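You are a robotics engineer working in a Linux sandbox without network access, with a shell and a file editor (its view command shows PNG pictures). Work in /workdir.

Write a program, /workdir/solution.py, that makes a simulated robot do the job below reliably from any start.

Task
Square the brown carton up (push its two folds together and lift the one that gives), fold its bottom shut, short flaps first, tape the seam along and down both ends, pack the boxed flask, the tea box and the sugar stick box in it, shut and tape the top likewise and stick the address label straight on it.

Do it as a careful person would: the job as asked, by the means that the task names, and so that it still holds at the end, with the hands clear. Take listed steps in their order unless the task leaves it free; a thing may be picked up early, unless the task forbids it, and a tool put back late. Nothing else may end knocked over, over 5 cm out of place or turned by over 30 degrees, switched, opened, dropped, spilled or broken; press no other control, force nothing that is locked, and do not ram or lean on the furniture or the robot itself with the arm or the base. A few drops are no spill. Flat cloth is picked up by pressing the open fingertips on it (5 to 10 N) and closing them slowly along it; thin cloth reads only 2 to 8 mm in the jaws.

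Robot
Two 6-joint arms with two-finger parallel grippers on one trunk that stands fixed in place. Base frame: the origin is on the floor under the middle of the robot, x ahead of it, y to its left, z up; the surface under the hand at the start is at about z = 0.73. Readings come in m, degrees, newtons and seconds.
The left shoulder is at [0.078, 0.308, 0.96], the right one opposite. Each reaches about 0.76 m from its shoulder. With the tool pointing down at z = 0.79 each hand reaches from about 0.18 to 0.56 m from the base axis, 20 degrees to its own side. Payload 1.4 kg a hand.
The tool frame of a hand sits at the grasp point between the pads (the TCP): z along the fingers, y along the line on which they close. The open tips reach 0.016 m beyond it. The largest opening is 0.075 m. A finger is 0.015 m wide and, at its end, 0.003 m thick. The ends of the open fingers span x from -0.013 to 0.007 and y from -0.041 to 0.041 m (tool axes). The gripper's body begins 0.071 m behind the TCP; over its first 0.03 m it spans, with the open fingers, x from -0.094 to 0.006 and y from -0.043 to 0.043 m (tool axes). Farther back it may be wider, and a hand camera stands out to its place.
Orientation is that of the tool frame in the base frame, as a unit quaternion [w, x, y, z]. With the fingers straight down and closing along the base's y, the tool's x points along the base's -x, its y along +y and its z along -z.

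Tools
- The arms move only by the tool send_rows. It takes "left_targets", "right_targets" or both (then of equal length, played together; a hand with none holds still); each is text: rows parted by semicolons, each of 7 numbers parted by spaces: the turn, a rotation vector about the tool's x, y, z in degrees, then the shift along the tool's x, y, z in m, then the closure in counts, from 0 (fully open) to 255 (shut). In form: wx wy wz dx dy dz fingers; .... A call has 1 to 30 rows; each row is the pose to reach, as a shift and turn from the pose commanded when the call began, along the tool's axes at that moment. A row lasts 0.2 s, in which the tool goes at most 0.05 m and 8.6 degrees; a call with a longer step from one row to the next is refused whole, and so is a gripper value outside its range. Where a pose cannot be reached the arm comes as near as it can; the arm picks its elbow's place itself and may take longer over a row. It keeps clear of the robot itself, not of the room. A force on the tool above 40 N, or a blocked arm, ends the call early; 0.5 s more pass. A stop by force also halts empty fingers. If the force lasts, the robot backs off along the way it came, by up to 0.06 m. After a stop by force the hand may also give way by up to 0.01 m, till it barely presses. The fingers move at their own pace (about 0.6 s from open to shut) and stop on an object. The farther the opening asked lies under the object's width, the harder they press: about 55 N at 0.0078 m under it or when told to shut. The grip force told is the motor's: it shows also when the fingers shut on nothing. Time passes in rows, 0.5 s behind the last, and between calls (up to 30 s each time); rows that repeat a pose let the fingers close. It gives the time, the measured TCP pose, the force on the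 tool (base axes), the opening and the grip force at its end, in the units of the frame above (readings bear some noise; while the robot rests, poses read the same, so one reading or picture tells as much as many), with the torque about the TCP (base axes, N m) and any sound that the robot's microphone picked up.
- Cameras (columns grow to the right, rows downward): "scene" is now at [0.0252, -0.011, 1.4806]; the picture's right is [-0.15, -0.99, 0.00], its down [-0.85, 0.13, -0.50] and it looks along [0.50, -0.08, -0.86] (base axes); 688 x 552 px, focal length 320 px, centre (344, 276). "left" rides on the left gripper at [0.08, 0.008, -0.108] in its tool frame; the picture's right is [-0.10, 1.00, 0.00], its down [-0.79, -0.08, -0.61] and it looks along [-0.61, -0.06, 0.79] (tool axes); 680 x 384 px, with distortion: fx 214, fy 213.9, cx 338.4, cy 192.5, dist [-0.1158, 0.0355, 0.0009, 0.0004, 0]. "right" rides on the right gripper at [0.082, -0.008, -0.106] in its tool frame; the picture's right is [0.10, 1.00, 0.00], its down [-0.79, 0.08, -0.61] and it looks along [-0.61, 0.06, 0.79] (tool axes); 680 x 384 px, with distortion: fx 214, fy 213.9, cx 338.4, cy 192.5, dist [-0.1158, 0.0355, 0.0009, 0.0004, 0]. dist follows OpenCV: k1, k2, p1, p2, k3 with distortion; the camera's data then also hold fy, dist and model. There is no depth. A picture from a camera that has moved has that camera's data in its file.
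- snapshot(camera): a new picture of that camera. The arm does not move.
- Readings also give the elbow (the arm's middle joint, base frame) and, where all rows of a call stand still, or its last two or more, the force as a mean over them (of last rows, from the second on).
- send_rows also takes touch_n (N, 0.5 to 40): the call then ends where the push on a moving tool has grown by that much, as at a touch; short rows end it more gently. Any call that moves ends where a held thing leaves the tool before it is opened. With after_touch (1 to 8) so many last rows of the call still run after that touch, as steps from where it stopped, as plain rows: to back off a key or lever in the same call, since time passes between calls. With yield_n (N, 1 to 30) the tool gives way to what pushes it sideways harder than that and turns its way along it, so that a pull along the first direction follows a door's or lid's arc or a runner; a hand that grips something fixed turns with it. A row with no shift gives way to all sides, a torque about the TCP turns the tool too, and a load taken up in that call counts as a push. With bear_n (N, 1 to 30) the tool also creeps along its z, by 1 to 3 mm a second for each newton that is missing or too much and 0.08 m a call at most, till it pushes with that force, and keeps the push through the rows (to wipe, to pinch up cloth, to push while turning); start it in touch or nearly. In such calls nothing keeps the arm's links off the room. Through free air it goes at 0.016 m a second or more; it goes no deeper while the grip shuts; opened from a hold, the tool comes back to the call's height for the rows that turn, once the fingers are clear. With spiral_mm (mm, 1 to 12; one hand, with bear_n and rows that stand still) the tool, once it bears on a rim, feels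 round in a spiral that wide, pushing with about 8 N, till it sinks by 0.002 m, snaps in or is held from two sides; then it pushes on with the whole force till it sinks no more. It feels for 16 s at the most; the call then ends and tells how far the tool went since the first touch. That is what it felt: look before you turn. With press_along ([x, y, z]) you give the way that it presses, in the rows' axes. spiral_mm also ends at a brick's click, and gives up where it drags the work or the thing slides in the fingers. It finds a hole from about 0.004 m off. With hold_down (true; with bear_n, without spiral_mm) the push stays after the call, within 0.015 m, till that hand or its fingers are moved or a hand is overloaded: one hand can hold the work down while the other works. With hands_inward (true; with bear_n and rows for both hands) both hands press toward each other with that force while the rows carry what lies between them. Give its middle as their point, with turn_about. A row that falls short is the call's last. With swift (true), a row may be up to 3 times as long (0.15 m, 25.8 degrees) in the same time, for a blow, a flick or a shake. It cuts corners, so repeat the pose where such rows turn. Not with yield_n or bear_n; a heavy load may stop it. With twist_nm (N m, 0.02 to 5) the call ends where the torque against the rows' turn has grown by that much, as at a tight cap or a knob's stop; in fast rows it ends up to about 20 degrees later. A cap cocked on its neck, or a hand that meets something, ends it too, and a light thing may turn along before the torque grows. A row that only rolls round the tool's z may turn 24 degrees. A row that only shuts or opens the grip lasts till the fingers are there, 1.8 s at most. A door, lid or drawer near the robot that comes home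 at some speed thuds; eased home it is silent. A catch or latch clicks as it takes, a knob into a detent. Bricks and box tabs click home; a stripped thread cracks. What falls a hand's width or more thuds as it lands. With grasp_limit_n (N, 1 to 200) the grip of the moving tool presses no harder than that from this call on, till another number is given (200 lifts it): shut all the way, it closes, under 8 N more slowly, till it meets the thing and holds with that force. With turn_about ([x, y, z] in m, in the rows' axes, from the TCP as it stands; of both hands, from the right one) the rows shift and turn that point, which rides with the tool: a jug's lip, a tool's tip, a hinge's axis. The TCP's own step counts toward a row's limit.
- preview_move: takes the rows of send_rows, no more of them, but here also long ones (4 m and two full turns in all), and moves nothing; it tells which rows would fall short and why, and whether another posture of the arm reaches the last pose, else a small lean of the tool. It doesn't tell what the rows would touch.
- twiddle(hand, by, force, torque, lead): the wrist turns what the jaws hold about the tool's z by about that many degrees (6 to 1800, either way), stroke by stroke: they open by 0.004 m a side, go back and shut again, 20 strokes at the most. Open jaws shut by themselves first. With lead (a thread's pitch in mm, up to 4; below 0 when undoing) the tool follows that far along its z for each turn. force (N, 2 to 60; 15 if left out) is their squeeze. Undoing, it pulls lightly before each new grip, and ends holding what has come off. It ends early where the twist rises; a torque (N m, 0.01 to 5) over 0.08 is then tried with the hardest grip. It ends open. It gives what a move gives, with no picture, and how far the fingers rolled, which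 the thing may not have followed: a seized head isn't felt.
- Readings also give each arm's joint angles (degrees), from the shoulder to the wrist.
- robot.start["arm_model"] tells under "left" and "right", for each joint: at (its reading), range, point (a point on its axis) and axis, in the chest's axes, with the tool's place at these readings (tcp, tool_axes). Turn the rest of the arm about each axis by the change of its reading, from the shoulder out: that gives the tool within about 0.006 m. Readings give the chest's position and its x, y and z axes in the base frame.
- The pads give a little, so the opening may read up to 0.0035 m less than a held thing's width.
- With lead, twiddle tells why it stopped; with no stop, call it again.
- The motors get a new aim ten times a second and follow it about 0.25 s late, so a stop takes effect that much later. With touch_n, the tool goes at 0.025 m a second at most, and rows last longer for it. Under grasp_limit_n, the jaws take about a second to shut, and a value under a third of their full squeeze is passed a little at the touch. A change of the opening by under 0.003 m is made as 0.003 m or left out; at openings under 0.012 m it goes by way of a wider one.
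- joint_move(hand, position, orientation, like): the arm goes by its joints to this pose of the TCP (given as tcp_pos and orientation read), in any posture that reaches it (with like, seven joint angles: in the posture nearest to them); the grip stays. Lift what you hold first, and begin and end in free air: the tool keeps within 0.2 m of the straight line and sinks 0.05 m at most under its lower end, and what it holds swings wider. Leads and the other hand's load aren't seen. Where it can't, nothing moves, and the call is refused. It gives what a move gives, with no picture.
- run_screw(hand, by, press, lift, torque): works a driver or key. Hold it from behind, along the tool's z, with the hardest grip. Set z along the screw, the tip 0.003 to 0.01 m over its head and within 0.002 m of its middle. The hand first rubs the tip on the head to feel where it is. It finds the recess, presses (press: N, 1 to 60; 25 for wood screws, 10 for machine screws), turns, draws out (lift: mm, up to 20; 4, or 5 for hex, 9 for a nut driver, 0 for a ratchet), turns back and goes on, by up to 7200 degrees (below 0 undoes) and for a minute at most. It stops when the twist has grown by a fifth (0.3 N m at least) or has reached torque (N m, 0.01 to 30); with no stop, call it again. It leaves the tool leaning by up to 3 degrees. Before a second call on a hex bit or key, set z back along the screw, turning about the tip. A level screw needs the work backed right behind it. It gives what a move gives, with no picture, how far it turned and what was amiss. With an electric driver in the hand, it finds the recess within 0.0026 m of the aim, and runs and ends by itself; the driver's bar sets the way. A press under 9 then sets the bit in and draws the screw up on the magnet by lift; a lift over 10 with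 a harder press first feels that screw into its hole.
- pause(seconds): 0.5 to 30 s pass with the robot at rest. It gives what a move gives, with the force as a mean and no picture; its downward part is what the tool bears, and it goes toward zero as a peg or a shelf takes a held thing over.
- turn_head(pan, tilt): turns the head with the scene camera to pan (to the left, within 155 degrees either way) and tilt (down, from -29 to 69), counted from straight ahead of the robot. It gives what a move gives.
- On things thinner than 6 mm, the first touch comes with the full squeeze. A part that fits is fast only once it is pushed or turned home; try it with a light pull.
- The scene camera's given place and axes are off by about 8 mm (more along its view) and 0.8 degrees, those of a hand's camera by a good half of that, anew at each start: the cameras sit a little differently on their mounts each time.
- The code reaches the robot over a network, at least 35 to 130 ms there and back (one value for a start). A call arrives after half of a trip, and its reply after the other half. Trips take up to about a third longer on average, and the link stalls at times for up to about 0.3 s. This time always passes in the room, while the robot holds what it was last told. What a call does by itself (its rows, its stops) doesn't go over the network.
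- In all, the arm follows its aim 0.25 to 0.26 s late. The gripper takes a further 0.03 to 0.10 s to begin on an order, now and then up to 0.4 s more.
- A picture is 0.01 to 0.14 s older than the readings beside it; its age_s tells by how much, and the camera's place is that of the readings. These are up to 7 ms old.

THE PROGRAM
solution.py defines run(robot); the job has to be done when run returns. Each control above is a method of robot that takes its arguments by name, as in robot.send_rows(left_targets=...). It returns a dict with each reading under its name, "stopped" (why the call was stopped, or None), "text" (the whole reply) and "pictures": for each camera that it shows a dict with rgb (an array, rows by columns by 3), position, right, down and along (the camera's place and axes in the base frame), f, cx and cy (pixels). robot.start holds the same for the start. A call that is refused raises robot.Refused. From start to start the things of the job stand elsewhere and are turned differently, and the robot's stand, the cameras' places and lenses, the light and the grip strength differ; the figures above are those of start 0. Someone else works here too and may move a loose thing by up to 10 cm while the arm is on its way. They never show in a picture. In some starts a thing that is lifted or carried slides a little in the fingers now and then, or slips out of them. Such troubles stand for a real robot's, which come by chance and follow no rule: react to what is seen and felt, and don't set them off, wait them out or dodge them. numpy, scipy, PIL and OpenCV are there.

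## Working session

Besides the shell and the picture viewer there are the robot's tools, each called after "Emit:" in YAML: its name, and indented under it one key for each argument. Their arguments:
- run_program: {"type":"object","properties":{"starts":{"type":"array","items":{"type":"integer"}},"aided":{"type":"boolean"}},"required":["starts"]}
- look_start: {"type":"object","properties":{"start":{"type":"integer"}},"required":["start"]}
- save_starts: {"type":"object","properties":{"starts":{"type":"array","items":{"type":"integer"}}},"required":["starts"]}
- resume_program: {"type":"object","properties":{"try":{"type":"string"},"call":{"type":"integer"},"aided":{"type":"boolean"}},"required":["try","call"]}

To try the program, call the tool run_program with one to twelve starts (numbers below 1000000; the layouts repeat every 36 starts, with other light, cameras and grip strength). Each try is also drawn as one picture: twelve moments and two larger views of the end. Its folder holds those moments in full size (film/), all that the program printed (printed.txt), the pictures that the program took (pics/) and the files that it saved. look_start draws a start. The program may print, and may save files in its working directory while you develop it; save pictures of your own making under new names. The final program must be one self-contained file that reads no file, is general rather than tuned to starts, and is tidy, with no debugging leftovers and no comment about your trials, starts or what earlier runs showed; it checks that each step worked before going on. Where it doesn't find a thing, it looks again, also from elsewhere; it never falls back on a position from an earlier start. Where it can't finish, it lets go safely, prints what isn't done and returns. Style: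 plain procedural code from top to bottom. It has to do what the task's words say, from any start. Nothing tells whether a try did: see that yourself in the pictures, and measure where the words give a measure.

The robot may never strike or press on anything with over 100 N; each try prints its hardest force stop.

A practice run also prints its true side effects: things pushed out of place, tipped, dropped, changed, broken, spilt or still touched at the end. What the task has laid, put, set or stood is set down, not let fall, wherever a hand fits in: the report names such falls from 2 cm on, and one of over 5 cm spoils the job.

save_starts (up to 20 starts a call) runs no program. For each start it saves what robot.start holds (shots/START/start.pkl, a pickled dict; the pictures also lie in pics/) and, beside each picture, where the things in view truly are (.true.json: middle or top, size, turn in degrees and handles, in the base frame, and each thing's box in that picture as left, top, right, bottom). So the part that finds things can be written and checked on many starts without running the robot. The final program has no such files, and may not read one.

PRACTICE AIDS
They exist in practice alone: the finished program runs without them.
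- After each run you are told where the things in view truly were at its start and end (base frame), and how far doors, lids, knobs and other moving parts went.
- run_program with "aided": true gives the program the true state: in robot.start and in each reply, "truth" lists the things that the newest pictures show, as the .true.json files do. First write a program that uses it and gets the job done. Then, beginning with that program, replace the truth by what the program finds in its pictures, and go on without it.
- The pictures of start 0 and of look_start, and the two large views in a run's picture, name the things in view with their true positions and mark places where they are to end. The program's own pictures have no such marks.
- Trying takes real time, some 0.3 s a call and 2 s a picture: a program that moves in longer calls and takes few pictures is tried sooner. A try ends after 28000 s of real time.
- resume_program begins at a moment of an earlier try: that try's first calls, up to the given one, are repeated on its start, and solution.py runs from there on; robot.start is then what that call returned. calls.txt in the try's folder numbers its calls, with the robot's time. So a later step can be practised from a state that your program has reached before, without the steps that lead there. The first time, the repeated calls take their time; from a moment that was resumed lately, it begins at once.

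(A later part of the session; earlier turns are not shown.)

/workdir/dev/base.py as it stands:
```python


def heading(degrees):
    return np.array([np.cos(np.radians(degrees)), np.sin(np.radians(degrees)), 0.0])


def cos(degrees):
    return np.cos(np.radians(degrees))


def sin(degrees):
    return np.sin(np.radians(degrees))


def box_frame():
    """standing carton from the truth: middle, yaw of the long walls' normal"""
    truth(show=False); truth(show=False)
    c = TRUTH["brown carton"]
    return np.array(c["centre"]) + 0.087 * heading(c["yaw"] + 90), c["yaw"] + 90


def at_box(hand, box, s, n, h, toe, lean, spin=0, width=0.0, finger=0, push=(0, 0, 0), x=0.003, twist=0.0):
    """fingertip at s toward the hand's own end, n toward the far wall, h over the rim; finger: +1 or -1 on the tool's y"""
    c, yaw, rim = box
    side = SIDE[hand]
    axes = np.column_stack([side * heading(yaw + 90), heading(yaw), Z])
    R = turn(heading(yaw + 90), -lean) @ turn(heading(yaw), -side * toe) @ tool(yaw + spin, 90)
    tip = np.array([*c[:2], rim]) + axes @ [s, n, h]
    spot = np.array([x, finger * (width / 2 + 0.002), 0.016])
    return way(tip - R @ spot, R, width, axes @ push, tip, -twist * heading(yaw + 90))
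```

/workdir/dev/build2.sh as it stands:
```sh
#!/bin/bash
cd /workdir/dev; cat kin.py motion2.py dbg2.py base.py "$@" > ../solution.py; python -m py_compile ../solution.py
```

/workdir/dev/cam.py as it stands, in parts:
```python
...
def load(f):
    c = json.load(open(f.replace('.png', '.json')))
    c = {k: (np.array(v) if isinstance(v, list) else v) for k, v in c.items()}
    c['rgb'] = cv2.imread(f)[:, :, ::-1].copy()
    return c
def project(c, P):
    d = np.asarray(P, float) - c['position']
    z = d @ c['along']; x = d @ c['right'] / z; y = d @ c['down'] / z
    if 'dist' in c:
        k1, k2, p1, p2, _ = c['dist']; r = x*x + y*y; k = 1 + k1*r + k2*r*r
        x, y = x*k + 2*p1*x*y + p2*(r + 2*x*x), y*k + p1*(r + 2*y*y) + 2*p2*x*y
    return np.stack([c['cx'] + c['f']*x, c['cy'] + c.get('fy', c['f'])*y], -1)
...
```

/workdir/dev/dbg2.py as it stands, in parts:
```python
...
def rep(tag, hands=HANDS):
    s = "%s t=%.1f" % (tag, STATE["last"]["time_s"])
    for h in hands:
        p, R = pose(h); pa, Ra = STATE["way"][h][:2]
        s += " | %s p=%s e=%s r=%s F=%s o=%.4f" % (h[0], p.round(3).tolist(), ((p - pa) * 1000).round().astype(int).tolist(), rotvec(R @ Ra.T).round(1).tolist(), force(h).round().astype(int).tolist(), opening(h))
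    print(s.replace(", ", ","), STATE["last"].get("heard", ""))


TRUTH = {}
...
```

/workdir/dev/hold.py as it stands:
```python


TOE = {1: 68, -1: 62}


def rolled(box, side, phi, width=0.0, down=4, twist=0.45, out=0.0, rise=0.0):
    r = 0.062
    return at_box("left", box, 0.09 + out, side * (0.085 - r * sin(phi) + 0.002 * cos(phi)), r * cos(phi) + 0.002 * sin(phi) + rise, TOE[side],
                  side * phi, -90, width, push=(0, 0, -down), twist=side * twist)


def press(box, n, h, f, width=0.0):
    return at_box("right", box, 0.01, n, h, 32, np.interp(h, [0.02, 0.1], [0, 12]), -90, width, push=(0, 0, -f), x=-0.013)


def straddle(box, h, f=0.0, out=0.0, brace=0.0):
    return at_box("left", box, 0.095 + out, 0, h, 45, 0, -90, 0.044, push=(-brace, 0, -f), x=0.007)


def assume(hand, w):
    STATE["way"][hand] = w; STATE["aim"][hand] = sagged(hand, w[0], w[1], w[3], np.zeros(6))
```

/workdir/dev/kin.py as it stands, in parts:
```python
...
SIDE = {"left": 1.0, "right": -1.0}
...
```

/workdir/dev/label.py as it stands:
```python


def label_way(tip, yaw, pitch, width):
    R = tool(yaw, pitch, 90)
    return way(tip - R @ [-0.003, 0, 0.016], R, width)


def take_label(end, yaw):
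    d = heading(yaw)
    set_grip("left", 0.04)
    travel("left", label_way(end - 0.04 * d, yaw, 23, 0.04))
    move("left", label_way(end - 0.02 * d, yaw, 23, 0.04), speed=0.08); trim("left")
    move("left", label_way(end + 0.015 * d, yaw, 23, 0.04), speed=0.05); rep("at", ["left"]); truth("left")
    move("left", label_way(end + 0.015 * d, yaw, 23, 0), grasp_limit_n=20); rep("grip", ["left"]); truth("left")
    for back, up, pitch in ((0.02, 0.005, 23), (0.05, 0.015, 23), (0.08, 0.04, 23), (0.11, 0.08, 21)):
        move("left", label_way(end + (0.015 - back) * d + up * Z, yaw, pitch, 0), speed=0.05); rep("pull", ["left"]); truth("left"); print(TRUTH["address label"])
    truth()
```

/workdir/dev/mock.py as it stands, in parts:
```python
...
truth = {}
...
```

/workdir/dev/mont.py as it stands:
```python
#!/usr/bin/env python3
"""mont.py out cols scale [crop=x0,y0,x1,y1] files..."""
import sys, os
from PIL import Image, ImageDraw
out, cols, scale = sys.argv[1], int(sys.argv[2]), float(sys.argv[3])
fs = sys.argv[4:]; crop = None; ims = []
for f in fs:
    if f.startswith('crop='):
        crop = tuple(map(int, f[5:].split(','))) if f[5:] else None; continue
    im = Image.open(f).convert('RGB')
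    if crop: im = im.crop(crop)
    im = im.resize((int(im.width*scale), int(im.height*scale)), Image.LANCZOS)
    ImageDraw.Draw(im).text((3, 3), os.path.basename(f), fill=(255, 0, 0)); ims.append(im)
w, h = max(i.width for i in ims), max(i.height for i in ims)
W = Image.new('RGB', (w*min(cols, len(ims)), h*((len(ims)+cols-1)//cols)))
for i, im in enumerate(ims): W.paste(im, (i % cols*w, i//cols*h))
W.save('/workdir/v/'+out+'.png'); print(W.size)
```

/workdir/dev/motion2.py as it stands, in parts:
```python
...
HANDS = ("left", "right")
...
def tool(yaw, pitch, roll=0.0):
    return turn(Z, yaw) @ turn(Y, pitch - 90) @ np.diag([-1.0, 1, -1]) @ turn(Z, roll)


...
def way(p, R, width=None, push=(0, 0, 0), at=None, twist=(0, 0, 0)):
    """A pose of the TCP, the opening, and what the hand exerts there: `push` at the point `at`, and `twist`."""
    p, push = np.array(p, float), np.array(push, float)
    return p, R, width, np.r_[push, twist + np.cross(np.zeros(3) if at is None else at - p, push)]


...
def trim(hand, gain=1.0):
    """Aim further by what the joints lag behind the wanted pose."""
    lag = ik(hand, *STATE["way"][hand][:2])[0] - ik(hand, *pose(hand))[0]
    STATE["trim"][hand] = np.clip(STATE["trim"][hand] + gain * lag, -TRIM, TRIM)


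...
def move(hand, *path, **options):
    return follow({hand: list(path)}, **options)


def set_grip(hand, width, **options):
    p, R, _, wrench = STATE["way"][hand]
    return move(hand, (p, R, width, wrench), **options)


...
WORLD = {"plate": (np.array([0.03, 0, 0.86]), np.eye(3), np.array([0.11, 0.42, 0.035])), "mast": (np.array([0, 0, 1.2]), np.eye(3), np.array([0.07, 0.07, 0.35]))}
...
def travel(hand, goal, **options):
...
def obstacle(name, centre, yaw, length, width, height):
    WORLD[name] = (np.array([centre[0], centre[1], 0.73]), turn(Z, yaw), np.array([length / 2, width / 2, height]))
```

Emit:
resume_program:
  try: "080_start22"
  call: 443
  aided: true

```text
start 22: the program ran to its end; ended at 677 s after 24 calls; force stops 0; side effects: wp label is still touched; sugar stick box was let fall 3 cm into its place; picture: runs/081_start22/film.png
truly, at the start (base frame, m): brown carton middle [0.445, -0.163, 0.732], turned -85.0 degrees; boxed flask middle [0.38, 0.192, 0.757], turned -95.0 degrees; brown carton inside top [0.401, -0.167, 0.818], turned -85.0 degrees; tea box middle [0.498, 0.166, 0.751], turned -114.0 degrees; sugar stick box middle [0.627, 0.003, 0.747], turned 144.0 degrees; address label middle [0.614, 0.207, 0.805], turned -104.0 degrees; brown carton left bottom flap middle [0.353, -0.136, 0.739], turned to 0.0 degrees (shut 90.0, open 0.0); brown carton front bottom flap middle [0.352, -0.171, 0.732], turned to 0.0 degrees (shut 90.0, open 0.0); brown carton left wall middle [0.442, -0.128, 0.739], turned to 2.0 degrees (shut 90.0, open 0.0); brown carton back bottom flap middle [0.366, -0.34, 0.742], turned to 0.0 degrees (shut 90.0, open 0.0); brown carton left top flap middle [0.532, -0.12, 0.739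], turned to 0.0 degrees (shut 90.0, open 0.0); brown carton back wall middle [0.459, -0.332, 0.742], turned to 178.0 degrees (shut 90.0, open 0.0); brown carton front top flap middle [0.539, -0.155, 0.732], turned to 0.0 degrees (shut 90.0, open 0.0); brown carton back top flap middle [0.553, -0.324, 0.742], turned to 0.0 degrees (shut 90.0, open 0.0)
truly, at the end (base frame, m): brown carton middle [0.417, -0.192, 0.782], turned 146.0 degrees; address label middle [0.479, -0.073, 0.905], turned -125.0 degrees; brown carton right top flap middle [0.399, -0.074, 0.829], turned to 89.9 degrees (shut 90.0, open 0.0); brown carton front top flap middle [0.441, -0.157, 0.833], turned to 90.2 degrees (shut 90.0, open 0.0); brown carton back top flap middle [0.485, -0.081, 0.833], turned to 89.9 degrees (shut 90.0, open 0.0); brown carton back wall middle [0.509, -0.045, 0.782], turned to 92.1 degrees (shut 90.0, open 0.0); brown carton right wall middle [0.362, -0.051, 0.782], turned to 87.9 degrees (shut 90.0, open 0.0); brown carton right bottom flap middle [0.399, -0.074, 0.735], turned to 89.7 degrees (shut 90.0, open 0.0); red tape gun middle [0.406, -0.494, 0.759], turned 66.0 degrees; label feeder middle [0.631, 0.22, 0.767], turned -118.0 degrees; leaflet middle [0.856, -0.125, 0.863], turned -82.0 degrees
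truly, parts that move: brown carton left bottom flap turns from 90 (shut) to 0 (open) degrees: 0 at the start, 0 to 0 on the way, 0 at the end; brown carton front bottom flap turns from 90 (shut) to 0 (open) degrees: 0 at the start, 0 to 0 on the way, 0 at the end; brown carton left wall turns from 90 (shut) to 0 (open) degrees: 2 at the start, 2 to 87.9 on the way, 87.9 at the end; brown carton back bottom flap turns from 90 (shut) to 0 (open) degrees: 0 at the start, 0 to 90 on the way, 90 at the end; brown carton left top flap turns from 90 (shut) to 0 (open) degrees: 0 at the start, 0 to 90 on the way, 89.9 at the end; brown carton back wall turns from 90 (shut) to 0 (open) degrees: 178 at the start, 92.1 to 178 on the way, 92.1 at the end; brown carton front top flap turns from 90 (shut) to 0 (open) degrees: 0 at the start, 0 to 90.3 on the way, 90.2 at the end; brown carton back top flap turns from 90 (shut) to 0 (open) degrees: 0 at the start, 0 to 89.9 on the way, 89.9 at the end
[ 0.4656 -0.1199  0.782 ] 56.0
at t=661.4 | l p=[0.559,0.26,0.812] e=[0,-1,0] r=[-0.1,0.4,0.1] F=[-2,0,2] o=0.0400 
   T: kt=89 ft=90 lt=89 lw=87 rt=89 ([0.417, -0.192, 0.782], 146.0, 90)
grip t=664.1 | l p=[0.562,0.26,0.816] e=[2,-1,5] r=[-0.4,-0.6,0.4] F=[-1,0,2] o=0.0003 
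   T: kt=89 ft=90 lt=89 lw=87 rt=89 ([0.417, -0.192, 0.782], 146.0, 90)
pull t=665.4 | l p=[0.545,0.268,0.815] e=[3,-2,-1] r=[-0.1,-0.1,0.4] F=[1,-1,0] o=0.0003 
   T: kt=89 ft=90 lt=89 lw=87 rt=89 ([0.417, -0.192, 0.782], 146.0, 90)
{'name': 'address label', 'centre': [0.592, 0.235, 0.813], 'size': [0.076, 0.114, 0.0], 'yaw': -120.0, 'tilt': 11, 'foot_top_z': [0.802, 0.824]}
pull t=666.9 | l p=[0.515,0.283,0.821] e=[0,-2,-5] r=[-0.2,1.2,0.3] F=[1,0,-3] o=0.0003 
   T: kt=89 ft=90 lt=89 lw=87 rt=89 ([0.417, -0.192, 0.782], 146.0, 90)
{'name': 'address label', 'centre': [0.563, 0.251, 0.817], 'size': [0.076, 0.114, 0.0], 'yaw': -120.0, 'tilt': 8, 'foot_top_z': [0.805, 0.829]}
pull t=668.4 | l p=[0.491,0.297,0.849] e=[3,-2,-2] r=[-0.1,0.7,0.6] F=[1,-1,-4] o=0.0003 
   T: kt=89 ft=90 lt=89 lw=87 rt=89 ([0.417, -0.192, 0.782], 146.0, 90)
{'name': 'address label', 'centre': [0.537, 0.268, 0.831], 'size': [0.076, 0.114, 0.0], 'yaw': -120.0, 'tilt': 27, 'foot_top_z': [0.805, 0.857]}
pull t=670.1 | l p=[0.464,0.312,0.885] e=[2,-1,-6] r=[-0.4,0.8,0.2] F=[1,-1,1] o=0.0003 
   T: kt=89 ft=90 lt=89 lw=87 rt=89 ([0.417, -0.192, 0.782], 146.0, 90)
{'name': 'address label', 'centre': [0.506, 0.286, 0.86], 'size': [0.076, 0.114, 0.0], 'yaw': -120.0, 'tilt': 36, 'foot_top_z': [0.827, 0.894]}
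   T: kt=89 ft=90 lt=89 lw=87 rt=89 ([0.417, -0.192, 0.782], 146.0, 90)
over t=674.2 | l p=[0.438,-0.043,0.922] e=[-3,5,-1] r=[0.0,0.2,0.3] F=[-1,3,2] o=0.0003 
   T: kt=89 ft=90 lt=89 lw=87 rt=89 ([0.417, -0.192, 0.782], 146.0, 90)
   T: kt=89 ft=90 lt=89 lw=87 rb=89 rt=89 ([0.417, -0.192, 0.782], 146.0, 90)
{'name': 'address label', 'centre': [0.479, -0.073, 0.905], 'size': [0.076, 0.114, 0.0], 'yaw': -125.0, 'tilt': 28, 'foot_top_z': [0.879, 0.931]}
   T: kt=89  kw=92  ft=90  rb=89  rt=89  rw=87 ([0.417, -0.192, 0.782], 146.0, 90)
```

```bash
cd /workdir; ls runs/081_start22/pics/*.png | tail -10 | xargs -n1 basename | tr '\n' ' '; F=($(ls runs/081_start22/pics/*.png | tail -10)); python dev/mont.py a 2 1 crop=0,0,680,384 ${F[0]} ${F[1]} ${F[5]} ${F[7]} ${F[8]} ${F[9]}
```

```text
525_left.png 527_left.png 529_left.png 531_left.png 533_left.png 535_left.png 536_scene.png 538_scene.png 539_left.png 541_right.png (1360, 1152)
```

View /workdir/v/a.png

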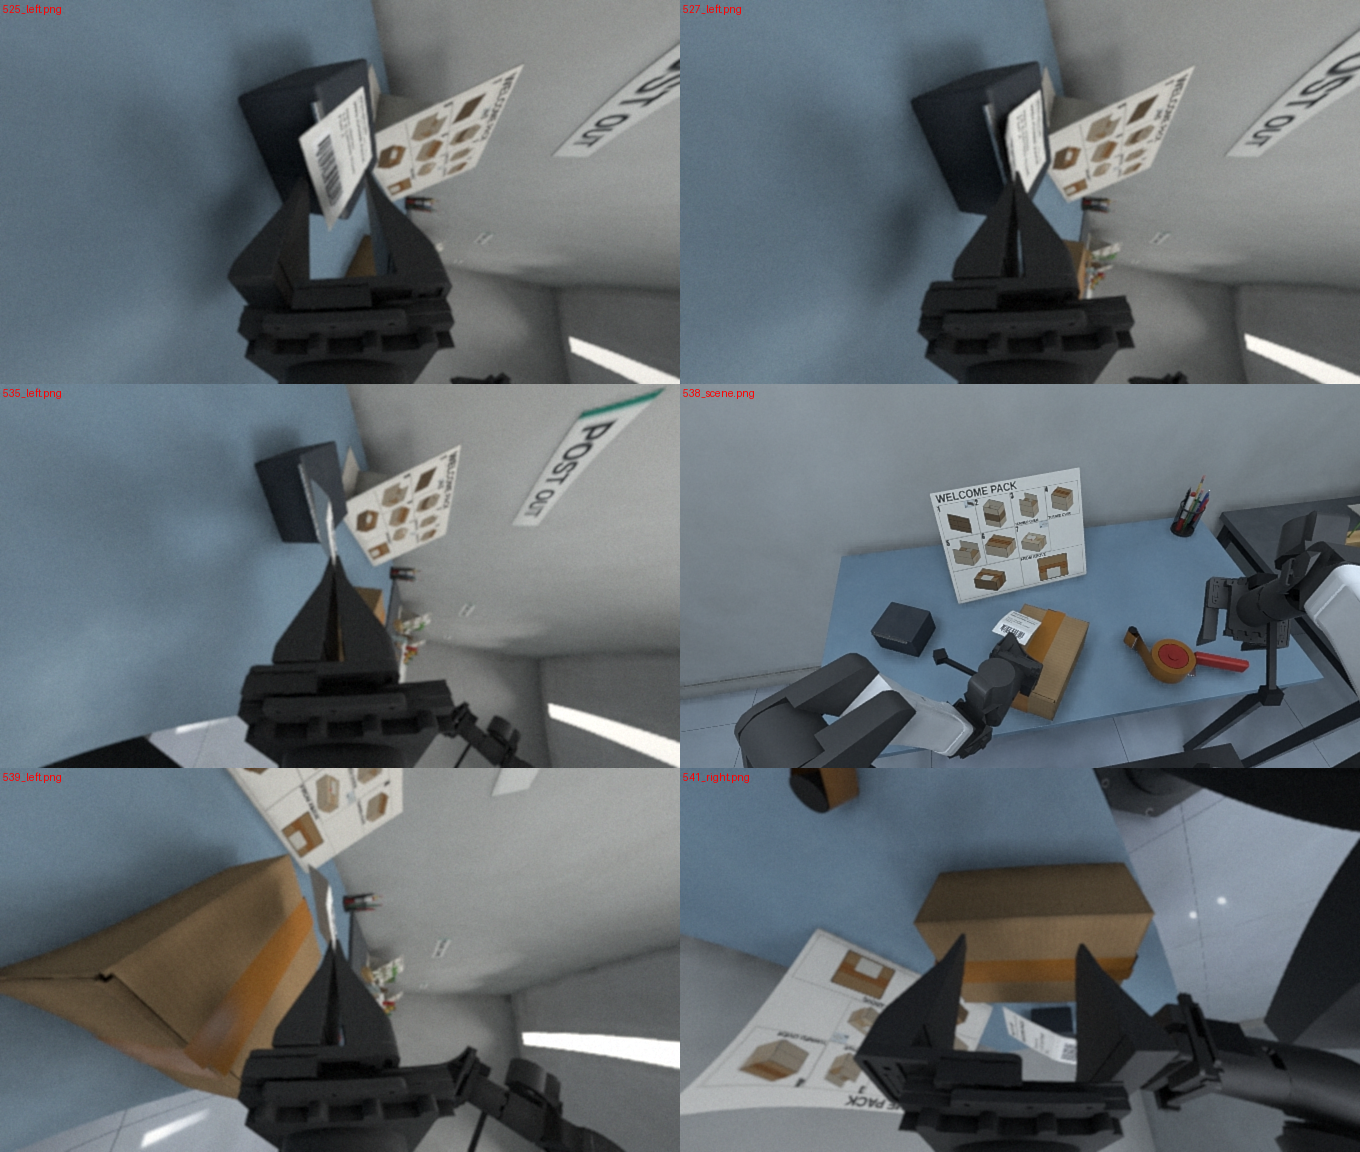

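```bash
cd /workdir/dev; cat >> label.py <<'EOF'


def stick_label(box):
    c, yaw, rim = box
    def point(s, h):
        return np.array([*c[:2], rim + 0.004 + h]) + s * heading(yaw + 90) + 0.045 * heading(yaw)
    def left(s, h, pitch, width=0.0):
        return label_way(point(s, h), yaw - 90, pitch, width)
    def right(s, h, f=0.0, width=0.0):
        R = tool(yaw, 58)
        return way(point(s, h) - R @ [-0.013, 0, 0.016], R, width, -f * Z, point(s, h))
    set_grip("right", 0)
    travel("right", right(-0.13, 0.06))
    move("left", left(0.03, 0.065, 12), speed=0.06); trim("left")
    for a in ((0.03, 0.047, 12), (0.036, 0.03, 14), (0.04, 0.015, 20), (0.041, 0.006, 26)):
        move("left", left(*a), speed=0.04); rep("lay", ["left"]); truth("left", False); print(TRUTH["address label"])
    move("right", right(-0.03, 0.04), right(-0.03, 0.01), speed=0.1)
    move("right", right(-0.03, 0, 6), speed=0.05); rep("press", ["right"]); truth("left", False); print(TRUTH["address label"])
    move("left", left(0.041, 0.012, 28, 0.014), left(0.041, 0.012, 28, 0.014), speed=0.04); truth("left", False); print(TRUTH["address label"])
    move("left", left(0.08, 0.014, 28, 0.014), speed=0.04); rep("out", ["left"]); truth("left", False); print(TRUTH["address label"])
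    move("left", left(0.16, 0.06, 28, 0.014), speed=0.1); truth(show=False)
    move("right", right(-0.05, 0, 6), right(0.05, 0, 6), speed=0.04); rep("wiped", ["right"]); truth("left", False); print(TRUTH["address label"])
    move("right", right(0.05, 0.02), right(0, 0.02, 0, 0.05), right(0, 0, 8, 0.05), right(0.025, 0, 8, 0.05), right(-0.025, 0, 8, 0.05), right(-0.025, 0.04, 0, 0.05), speed=0.05)
EOF
cat > ex40.py <<'EOF'


def main(robot):
    c, yaw = np.array([0.4656, -0.1199, 0.782]), 56
    obstacle("carton", c, yaw, 0.18, 0.25, 0.11)
    stick_label((c, yaw, 0.835))
    travel("right", way([0.3, -0.42, 1.0], tool(-20, 60)))
    travel("left", way([0.3, 0.3, 1.0], tool(0, 60))); truth(); truth(); print(TRUTH["address label"])
EOF
./build2.sh hold.py hold2.py gun2.py flip.py pack.py close.py tape.py label.py ex40.py; python mock.py ../runs/081_start22; tail -1 ../runs/081_start22/calls.txt
```

```text
dry run ok
467 677.1 s snapshot
```

Emit:
resume_program:
  try: "081_start22"
  call: 467
  aided: true

```text
start 22: the program ran to its end; ended at 714 s after 28 calls; force stops 0; side effects: sugar stick box was let fall 3 cm into its place; picture: runs/082_start22/film.png
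truly, at the start (base frame, m): brown carton middle [0.445, -0.163, 0.732], turned -85.0 degrees; boxed flask middle [0.38, 0.192, 0.757], turned -95.0 degrees; brown carton inside top [0.401, -0.167, 0.818], turned -85.0 degrees; tea box middle [0.498, 0.166, 0.751], turned -114.0 degrees; sugar stick box middle [0.627, 0.003, 0.747], turned 144.0 degrees; address label middle [0.614, 0.207, 0.805], turned -104.0 degrees; brown carton left bottom flap middle [0.353, -0.136, 0.739], turned to 0.0 degrees (shut 90.0, open 0.0); brown carton front bottom flap middle [0.352, -0.171, 0.732], turned to 0.0 degrees (shut 90.0, open 0.0); brown carton left wall middle [0.442, -0.128, 0.739], turned to 2.0 degrees (shut 90.0, open 0.0); brown carton back bottom flap middle [0.366, -0.34, 0.742], turned to 0.0 degrees (shut 90.0, open 0.0); brown carton left top flap middle [0.532, -0.12, 0.739], turned to 0.0 degrees (shut 90.0, open 0.0); brown carton back wall middle [0.459, -0.332, 0.742], turned to 178.0 degrees (shut 90.0, open 0.0); brown carton front top flap middle [0.539, -0.155, 0.732], turned to 0.0 degrees (shut 90.0, open 0.0); brown carton back top flap middle [0.553, -0.324, 0.742], turned to 0.0 degrees (shut 90.0, open 0.0)
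truly, at the end (base frame, m): brown carton middle [0.404, -0.181, 0.782], turned 147.0 degrees; address label middle [0.474, -0.073, 0.835], turned -126.0 degrees; red tape gun middle [0.406, -0.494, 0.759], turned 66.0 degrees; brown carton front top flap middle [0.428, -0.145, 0.833], turned to 90.1 degrees (shut 90.0, open 0.0); brown carton front bottom flap middle [0.428, -0.145, 0.732], turned to 90.0 degrees (shut 90.0, open 0.0); brown carton right top flap middle [0.384, -0.062, 0.829], turned to 89.8 degrees (shut 90.0, open 0.0); brown carton right wall middle [0.347, -0.04, 0.782], turned to 87.9 degrees (shut 90.0, open 0.0); label feeder middle [0.631, 0.22, 0.767], turned -118.0 degrees; brown carton back top flap middle [0.471, -0.069, 0.833], turned to 90.0 degrees (shut 90.0, open 0.0); brown carton back wall middle [0.494, -0.033, 0.782], turned to 92.1 degrees (shut 90.0, open 0.0)
truly, parts that move: brown carton left bottom flap turns from 90 (shut) to 0 (open) degrees: 0 at the start, 0 to 0 on the way, 0 at the end; brown carton front bottom flap turns from 90 (shut) to 0 (open) degrees: 0 at the start, 0 to 90 on the way, 90 at the end; brown carton left wall turns from 90 (shut) to 0 (open) degrees: 2 at the start, 2 to 87.9 on the way, 87.9 at the end; brown carton back bottom flap turns from 90 (shut) to 0 (open) degrees: 0 at the start, 0 to 90 on the way, 90 at the end; brown carton left top flap turns from 90 (shut) to 0 (open) degrees: 0 at the start, 0 to 89.9 on the way, 89.9 at the end; brown carton back wall turns from 90 (shut) to 0 (open) degrees: 178 at the start, 92.1 to 178 on the way, 92.1 at the end; brown carton front top flap turns from 90 (shut) to 0 (open) degrees: 0 at the start, 0 to 90.2 on the way, 90.1 at the end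; brown carton back top flap turns from 90 (shut) to 0 (open) degrees: 0 at the start, 0 to 90 on the way, 90 at the end
lay t=682.5 | l p=[0.456,-0.056,0.89] e=[2,-1,0] r=[-0.2,-0.1,0.1] F=[-1,0,2] o=0.0003 
{'name': 'address label', 'centre': [0.495, -0.088, 0.872], 'size': [0.076, 0.114, 0.0], 'yaw': -125.0, 'tilt': 28, 'foot_top_z': [0.846, 0.898]}
lay t=683.8 | l p=[0.453,-0.054,0.876] e=[3,-3,3] r=[-0.3,-0.7,-0.1] F=[1,-1,-1] o=0.0003 
{'name': 'address label', 'centre': [0.494, -0.086, 0.86], 'size': [0.076, 0.114, 0.0], 'yaw': -125.0, 'tilt': 26, 'foot_top_z': [0.835, 0.884]}
lay t=684.9 | l p=[0.449,-0.048,0.856] e=[2,1,-3] r=[0.6,-0.3,0.2] F=[-1,1,-4] o=0.0003 
{'name': 'address label', 'centre': [0.491, -0.084, 0.85], 'size': [0.076, 0.114, 0.0], 'yaw': -126.0, 'tilt': 14, 'foot_top_z': [0.835, 0.865]}
lay t=685.9 | l p=[0.448,-0.05,0.851] e=[2,0,-1] r=[0.1,-0.5,-0.1] F=[0,0,-3] o=0.0003 
{'name': 'address label', 'centre': [0.489, -0.087, 0.847], 'size': [0.076, 0.114, 0.0], 'yaw': -127.0, 'tilt': 7, 'foot_top_z': [0.835, 0.859]}
press t=689.8 | r p=[0.504,-0.116,0.853] e=[-1,-1,8] r=[-0.2,0.5,0.1] F=[1,0,9] o=0.0000 
{'name': 'address label', 'centre': [0.489, -0.087, 0.847], 'size': [0.076, 0.114, 0.0], 'yaw': -127.0, 'tilt': 7, 'foot_top_z': [0.835, 0.859]}
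{'name': 'address label', 'centre': [0.489, -0.086, 0.845], 'size': [0.076, 0.114, 0.0], 'yaw': -127.0, 'tilt': 8, 'foot_top_z': [0.835, 0.854]}
out t=692.6 | l p=[0.416,-0.03,0.857] e=[2,-2,-4] r=[0.2,-0.3,-0.3] F=[3,-4,-3] o=0.0143 
{'name': 'address label', 'centre': [0.488, -0.085, 0.839], 'size': [0.076, 0.114, 0.0], 'yaw': -127.0, 'tilt': 8, 'foot_top_z': [0.835, 0.843]}
wiped t=698.3 | r p=[0.463,-0.082,0.854] e=[24,-11,8] r=[-1.9,-5.2,-1.6] F=[4,-2,6] o=0.0000 
{'name': 'address label', 'centre': [0.476, -0.074, 0.835], 'size': [0.076, 0.114, 0.0], 'yaw': -126.0, 'tilt': 0, 'foot_top_z': [0.835, 0.836]}
   T: kt=90  kw=92  ft=90  rt=89  rw=87 ([0.404, -0.181, 0.782], 147.0, 90)
   T: kt=90  kw=92  ft=90  rt=89  rw=87 ([0.404, -0.181, 0.782], 147.0, 90)
{'name': 'address label', 'centre': [0.474, -0.073, 0.835], 'size': [0.076, 0.114, 0.0], 'yaw': -126.0, 'tilt': 0, 'foot_top_z': [0.835, 0.836]}
```

```bash
cd /workdir
python - <<'EOF'
import json
d=json.load(open('/workdir/shots/3/pics/000_scene.true.json'))
print(type(d)); 
for t in (d if isinstance(d,list) else d['things'])[:6]: print(t)
print(json.load(open('/workdir/shots/3/pics/000_scene.json')))
print(json.load(open('/workdir/shots/3/pics/000_left.json')))
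EOF
cat dev/cam.py; python - <<'EOF'
import pickle
d=pickle.load(open('/workdir/shots/3/start.pkl','rb'))
print({k:(v if k not in('pictures','text','arm_model') else '...') for k,v in d.items()})
print({k:(v if k!='rgb' else v.shape) for k,v in d['pictures']['left'].items()})
EOF
```

```text
<class 'dict'>
{'name': 'brown carton', 'centre': [0.428, -0.198, 0.732], 'size': [0.24, 0.101, 0.004], 'yaw': -96.0, 'tilt': 0, 'foot_top_z': [0.73, 0.733]}
{'name': 'boxed flask', 'centre': [0.322, 0.074, 0.757], 'size': [0.17, 0.054, 0.054], 'yaw': -85.0, 'tilt': 0, 'foot_top_z': [0.73, 0.784], 'box': [293, 300, 355, 330]}
{'name': 'brown carton inside', 'top': [0.384, -0.193, 0.818], 'size': [0.228, 0.158], 'yaw': -96.0}
{'name': 'tea box', 'centre': [0.37, 0.254, 0.751], 'size': [0.115, 0.052, 0.042], 'yaw': 131.0, 'tilt': 0, 'foot_top_z': [0.73, 0.772], 'box': [241, 280, 287, 321]}
{'name': 'sugar stick box', 'centre': [0.48, 0.046, 0.747], 'size': [0.11, 0.045, 0.035], 'yaw': 77.0, 'tilt': 0, 'foot_top_z': [0.73, 0.765], 'box': [317, 258, 355, 282]}
{'name': 'address label', 'centre': [0.587, 0.097, 0.805], 'size': [0.076, 0.114, 0.0], 'yaw': -98.0, 'tilt': 0, 'foot_top_z': [0.804, 0.806], 'box': [304, 217, 335, 247]}
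{'position': [0.0267, 0.0009, 1.4813], 'right': [0.0128, -0.9999, 0.0], 'down': [-0.8605, -0.011, -0.5093], 'along': [0.5092, 0.0065, -0.8606], 'f': 276.4, 'cx': 344.0, 'cy': 276.0, 'age_s': 0.022}
{'position': [0.1999, 0.4391, 1.0653], 'right': [0.0989, 0.9951, 0.0131], 'down': [0.7899, -0.0865, 0.6071], 'along': [0.6052, -0.0496, -0.7946], 'f': 214.0, 'cx': 338.4, 'cy': 192.5, 'fy': 213.9, 'dist': [-0.1158, 0.0355, 0.0009, 0.0004, 0], 'model': 'radial', 'age_s': 0.033}
import json, numpy as np, cv2
def load(f):
    c = json.load(open(f.replace('.png', '.json')))
    c = {k: (np.array(v) if isinstance(v, list) else v) for k, v in c.items()}
    c['rgb'] = cv2.imread(f)[:, :, ::-1].copy()
    return c
def project(c, P):
    d = np.asarray(P, float) - c['position']
    z = d @ c['along']; x = d @ c['right'] / z; y = d @ c['down'] / z
    if 'dist' in c:
        k1, k2, p1, p2, _ = c['dist']; r = x*x + y*y; k = 1 + k1*r + k2*r*r
        x, y = x*k + 2*p1*x*y + p2*(r + 2*x*x), y*k + p1*(r + 2*y*y) + 2*p2*x*y
    return np.stack([c['cx'] + c['f']*x, c['cy'] + c.get('fy', c['f'])*y], -1)
def ray(c, uv):
    uv = np.asarray(uv, float).reshape(-1, 1, 2)
    K = np.array([[c['f'], 0, c['cx']], [0, c.get('fy', c['f']), c['cy']], [0, 0, 1]])
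    n = cv2.undistortPoints(uv, K, np.array(c.get('dist', np.zeros(5)), float)).reshape(-1, 2)
    return c['along'] + n[:, :1]*c['right'] + n[:, 1:]*c['down']
def onz(c, uv, z):
    d = ray(c, uv); return c['position'] + d*((z - c['position'][2])/d[:, 2:])
def rect(c, o, u, v, ur, vr, res):
    a, b = np.meshgrid(np.arange(ur[0], ur[1], res), np.arange(vr[1], vr[0], -res))
    P = np.asarray(o) + a[..., None]*u + b[..., None]*v
    m = project(c, P).astype(np.float32)
    return cv2.remap(c['rgb'], m[..., 0], m[..., 1], cv2.INTER_CUBIC)
{'stopped': None, 'text': '...', 'time_s': 0.0, 'left_tcp_pos': [0.2793, 0.4337, 0.9562], 'left_orientation': [-0.003, 0.001, 1.0, 0.007], 'left_wrist_force': [-0.5, -1.0, 0.0], 'left_moment': [0.03, 0.04, 0.01], 'left_opening': 0.075, 'left_grasp_force': 0.0, 'left_joint angles': [-26.5, 5.3, 0.0, 104.6, 70.1, 90.8, -26.5], 'left_elbow': [0.1, 0.32, 1.2232], 'right_tcp_pos': [0.2934, -0.1605, 1.0239], 'right_orientation': [-0.001, 0.001, 1.0, 0.001], 'right_wrist_force': [0.1, -0.7, -0.1], 'right_moment': [0.01, 0.01, 0.0], 'right_opening': 0.075, 'right_grasp_force': 0.0, 'right_joint angles': [26.6, 9.2, 0.0, 84.6, 86.2, 89.8, 26.7], 'right_elbow': [0.115, -0.2721, 1.2209], 'chest position': [0.0001, -0.0002, 0.96], 'chest axes': [[1.0, -0.0002, 0.0], [0.0002, 1.0, 0.0], [0.0, 0.0, 1.0]], 'head pan, tilt': [0.7, 59.4], 'pictures': '...', 'arm_model': '...'}
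{'position': array([0.1999, 0.4391, 1.0653]), 'right': array([0.0989, 0.9951, 0.0131]), 'down': array([ 0.7899, -0.0865,  0.6071]), 'along': array([ 0.6052, -0.0496, -0.7946]), 'f': 214.0, 'cx': 338.4, 'cy': 192.5, 'fy': 213.9, 'dist': array([-0.1158,  0.0355,  0.0009,  0.0004,  0.    ]), 'model': 'radial', 'age_s': 0.033, 'rgb': (384, 680, 3)}
```

View /workdir/v/top0.png

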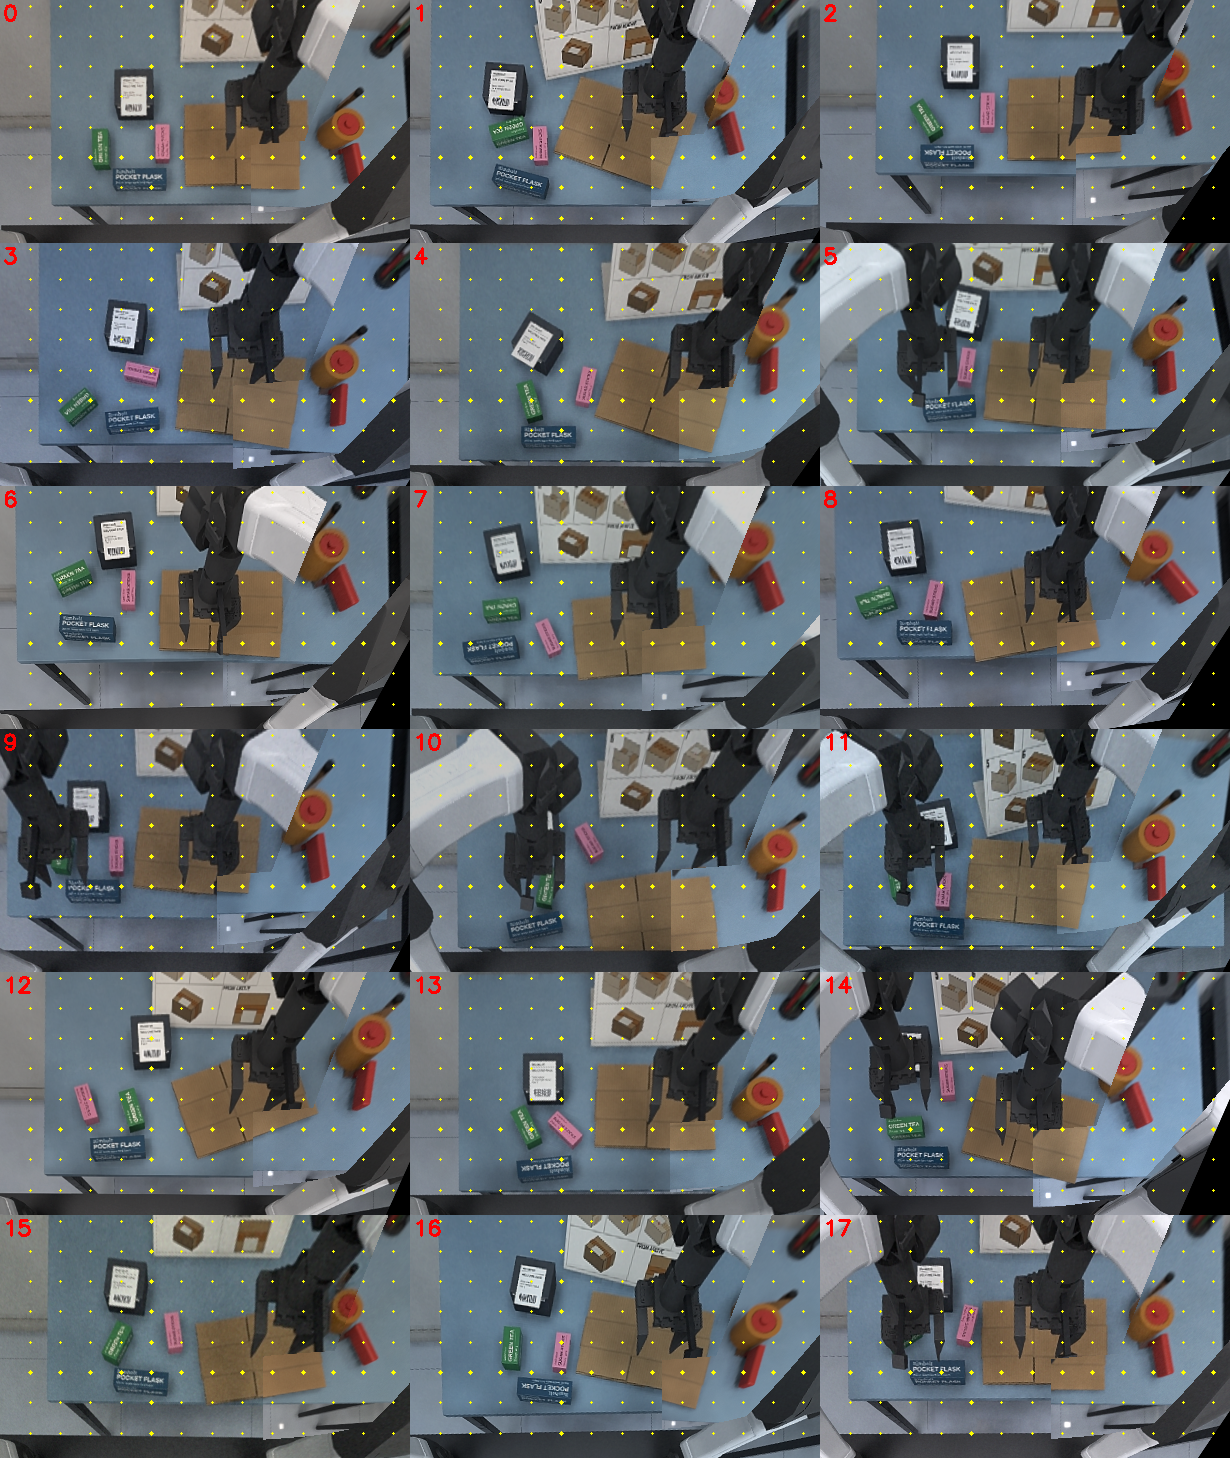

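```bash
cd /workdir/dev; cat > truecam.py <<'EOF'
import json, numpy as np
from cam import *
from scipy.optimize import least_squares
from scipy.spatial.transform import Rotation as Rot
def corners(t):
    a=np.radians(t['yaw']); R=np.array([[np.cos(a),-np.sin(a),0],[np.sin(a),np.cos(a),0],[0,0,1]])
    g=np.array([[x,y,z] for x in(-.5,.5) for y in(-.5,.5) for z in(-.5,.5)])*t['size']
    return np.array(t['centre'])+g@R.T
def moved(c,x):
    R=Rot.from_rotvec(x[3:]).as_matrix()
    return dict(c,position=c['position']+x[:3],right=R@c['right'],down=R@c['down'],along=R@c['along'])
def solve(c,things,show=False,prior=(0.03,0.1)):
    H,W=c['rgb'].shape[:2]
    use=[t for t in things if 'box' in t and 'centre' in t and len(t.get('size',[]))==3 and t.get('tilt',0)<3 and t['name'] not in('red tape gun','leaflet')]
    def res(x,flat=True):
        m=moved(c,x); out=[]
        for t in use:
            P=corners(t); uv=project(m,P); b=np.array(t['box'],float)
            r=np.r_[uv.min(0),uv.max(0)]-b
            ok=np.array([b[0]>1,b[1]>1,b[2]<W-2,b[3]<H-2]); ok&=ok.all()
            out.append(r*ok)
        return np.r_[np.ravel(out),x[:3]/prior[0]*.5,x[3:]/prior[1]*.5] if flat else out
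    s=least_squares(res,np.zeros(6),loss='cauchy',f_scale=4)
    s=least_squares(res,s.x,loss='cauchy',f_scale=.7)
    if show:
        for t,r in zip(use,res(s.x,False)): print('  ',t['name'],r.round(1))
    r=np.abs(s.fun[:-6]); r=r[r>0]
    return s.x,(r<1.2).sum(),len(r)
if __name__=='__main__':
    for s in (3,4):
        for cam in ('scene','right'):
            f=f'../shots/{s}/pics/000_{cam}.png'; c=load(f); T=json.load(open(f.replace('.png','.true.json')))['things']
            x,n,m=solve(c,T,s==3); print(s,cam,(x[:3]*1000).round(1),np.degrees(x[3:]).round(2),n,m)
    print([ (t['name'],t.get('size'),t.get('box')) for t in T])
EOF
python truecam.py
```

```text
   boxed flask [-0.4  0.1  0.3 -0.3]
   tea box [-0.1  0.1  0.2  0.2]
   sugar stick box [-0.2 -0.4 -0.3 -0. ]
   address label [ 0.6 -0.   0.   0.2]
3 scene [-9.1 -0.1  6.6] [ 1.06 -0.05  0.06] 16 16
   boxed flask [-0.4 -0.1 -0.   0.5]
   tea box [ 0.8 -0.2 -0.3  0. ]
   sugar stick box [-8.  -0.5  0.8  0.1]
3 right [ -2.2 -11.8  -7. ] [ 0.11 -0.72  3.05] 11 12
4 scene [-3.4  0.1 -9.7] [ 0.44 -0.41  0.22] 16 16
4 right [ -5.3  -0.7 -12.1] [ 2.25 -1.97 -2.7 ] 11 12
[('boxed flask', [0.17, 0.054, 0.054], [486, 49, 687, 112]), ('brown carton inside', [0.228, 0.158], None), ('tea box', [0.115, 0.052, 0.042], [512, 119, 584, 190]), ('sugar stick box', [0.11, 0.045, 0.035], [417, 141, 475, 204]), ('address label', [0.076, 0.114, 0.0], [478, 207, 545, 252]), ('brown carton front bottom flap', None, [303, 67, 441, 137]), ('brown carton left bottom flap', None, [330, 90, 441, 169]), ('brown carton back bottom flap', None, [165, 12, 348, 141]), ('brown carton right bottom flap', None, None), ('brown carton left wall', None, [311, 140, 415, 204]), ('brown carton back wall', None, [170, 80, 330, 186]), ('brown carton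 front top flap', None, [300, 184, 313, 211]), ('brown carton left top flap', None, [301, 184, 387, 228]), ('brown carton back top flap', None, [180, 144, 309, 214])]
```

```bash
cd /workdir/dev; python - <<'EOF'
import pickle
LOG,SHOTS=pickle.load(open('../runs/081_start22/log.pkl','rb'))
for cam,last,seen in SHOTS[:5]:
    print(cam,[(n,t.get('box')) for n,t in seen.items()][:4])
print(SHOTS[3][2]['label feeder'], SHOTS[0][2]['back wall'], SHOTS[0][2].get('red tape gun'))
EOF
ls ../runs/081_start22/pics | tail -5; ls ../runs/081_start22
```

```text
scene [('brown carton', None), ('boxed flask', None), ('address label', None), ('left wall', None)]
scene [('brown carton', None), ('boxed flask', None), ('address label', None), ('left wall', None)]
left [('brown carton', None), ('boxed flask', None), ('address label', None), ('label feeder', None)]
left [('brown carton', None), ('boxed flask', None), ('address label', None), ('label feeder', None)]
left [('brown carton', None), ('boxed flask', None), ('address label', None), ('label feeder', None)]
{'name': 'label feeder', 'centre': [0.631, 0.22, 0.767], 'size': [0.12, 0.118, 0.075], 'yaw': -118.0, 'tilt': 0, 'foot_top_z': [0.73, 0.805]} {'name': 'brown carton back wall', 'centre': [0.509, -0.045, 0.782], 'moves': 'turns', 'axis': [0.0, 0.0, -1.0], 'pivot': [0.408, 0.02, 0.782], 'now': 92.1, 'shut_open': [90.0, 0.0]} {'name': 'red tape gun', 'centre': [0.406, -0.494, 0.759], 'size': [0.307, 0.125, 0.058], 'yaw': 66.0, 'tilt': 0, 'foot_top_z': [0.73, 0.788], 'handles': [[0.384, -0.587, 0.759]]}
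538_scene.png
539_left.json
539_left.png
541_right.json
541_right.png
calls.txt
film
film.png
log.pkl
pics
printed.txt
solution.py
```

```bash
cd /workdir/dev; cat > ex41.py <<'EOF'


def main(robot):
    robot.turn_head(pan=-10, tilt=58)
    WORLD["all"] = (np.array([0.6, 0, 0.73]), np.eye(3), np.array([0.4, 0.8, 0.08]))
    WORLD["leaf"] = (np.array([0.85, -0.2, 0.73]), np.eye(3), np.array([0.25, 0.3, 0.28]))
    for hand in HANDS:
        travel(hand, way([0.2, 0.56 * SIDE[hand], 1.02], tool(45 * SIDE[hand], 70), 0.075))
    truth(show=False); truth(show=False)
    box = (np.array([0.43, -0.12, 0]), 5, 0.86)
    b2 = (box[0], 55, 0.86)
    left = [way([0.3, 0.1, 0.88], tool(-30, 85)), way([0.42, 0.1, 0.87], tool(-40, 60)), way([0.42, 0.2, 0.87], tool(30, 70)), rolled(box, 1, 0, 0, 0, 0), rolled(box, 1, 60, 0, 0, 0), rolled(box, -1, 60, 0, 0, 0), way([0.45, 0.15, 0.88], tool(0, 25, 90))]
    right = [way([0.3, -0.3, 0.88], tool(20, 85)), way([0.42, -0.25, 0.87], tool(5, 55)), way([0.4, -0.5, 0.87], tool(20, 65)), at_box("right", box, 0.12, 0, 0, 38, 3, -90), way([0.45, -0.28, 0.87], tool(55, 46)), way([0.35, -0.25, 0.9], tool(20, 25, -90)), way([0.45, -0.3, 0.9], tool(-30, 70))]
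    for a, b in zip(left, right):
        travel("left", way(*a[:2], 0.075)); travel("right", way(*b[:2], 0.075))
        truth(show=False); truth("left", False); truth("right", False)
EOF
./build2.sh hold.py hold2.py ex41.py; python mock.py ../runs/012_start22
```

```text
REACH way right 20 [ 0.3609 -0.239   0.9229] (array([ 18.0343, -22.2806, 177.2637, -43.8142,  86.9994, -93.873 ]), np.float64(-2.2636690560191255))
REACH way right 21 [ 0.35 -0.25  0.9 ] (array([ 16.6208, -21.2302, 179.1524, -42.884 ,  86.9377, -91.4295]), np.float64(-4.1523810342848435))
REACH right (np.float64(-4.1523810342848435), 21) 22 [ 0.35 -0.25  0.9 ] [ 16.6208 -21.2302 179.1524 -42.884   86.9377 -91.4295]
REACH way right 0 [ 0.3596 -0.2532  0.8955] (array([ 15.8583, -19.1847, 175.179 , -38.6022,  87.5926, -85.4514]), np.float64(-0.17896871112145618))
REACH right (np.float64(-0.17896871112145618), 0) 20 [ 0.3596 -0.2532  0.8955] [ 15.8583 -19.1847 175.179  -38.6022  87.5926 -85.4514]
```

```bash
cd /workdir/dev; sed -i 's/way(\[0.35, -0.25, 0.9\], tool(20, 25, -90))/way([0.42, -0.22, 0.9], tool(20, 30, -90))/' ex41.py; ./build2.sh hold.py hold2.py ex41.py; python mock.py ../runs/012_start22
```

```text
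dry run ok
```

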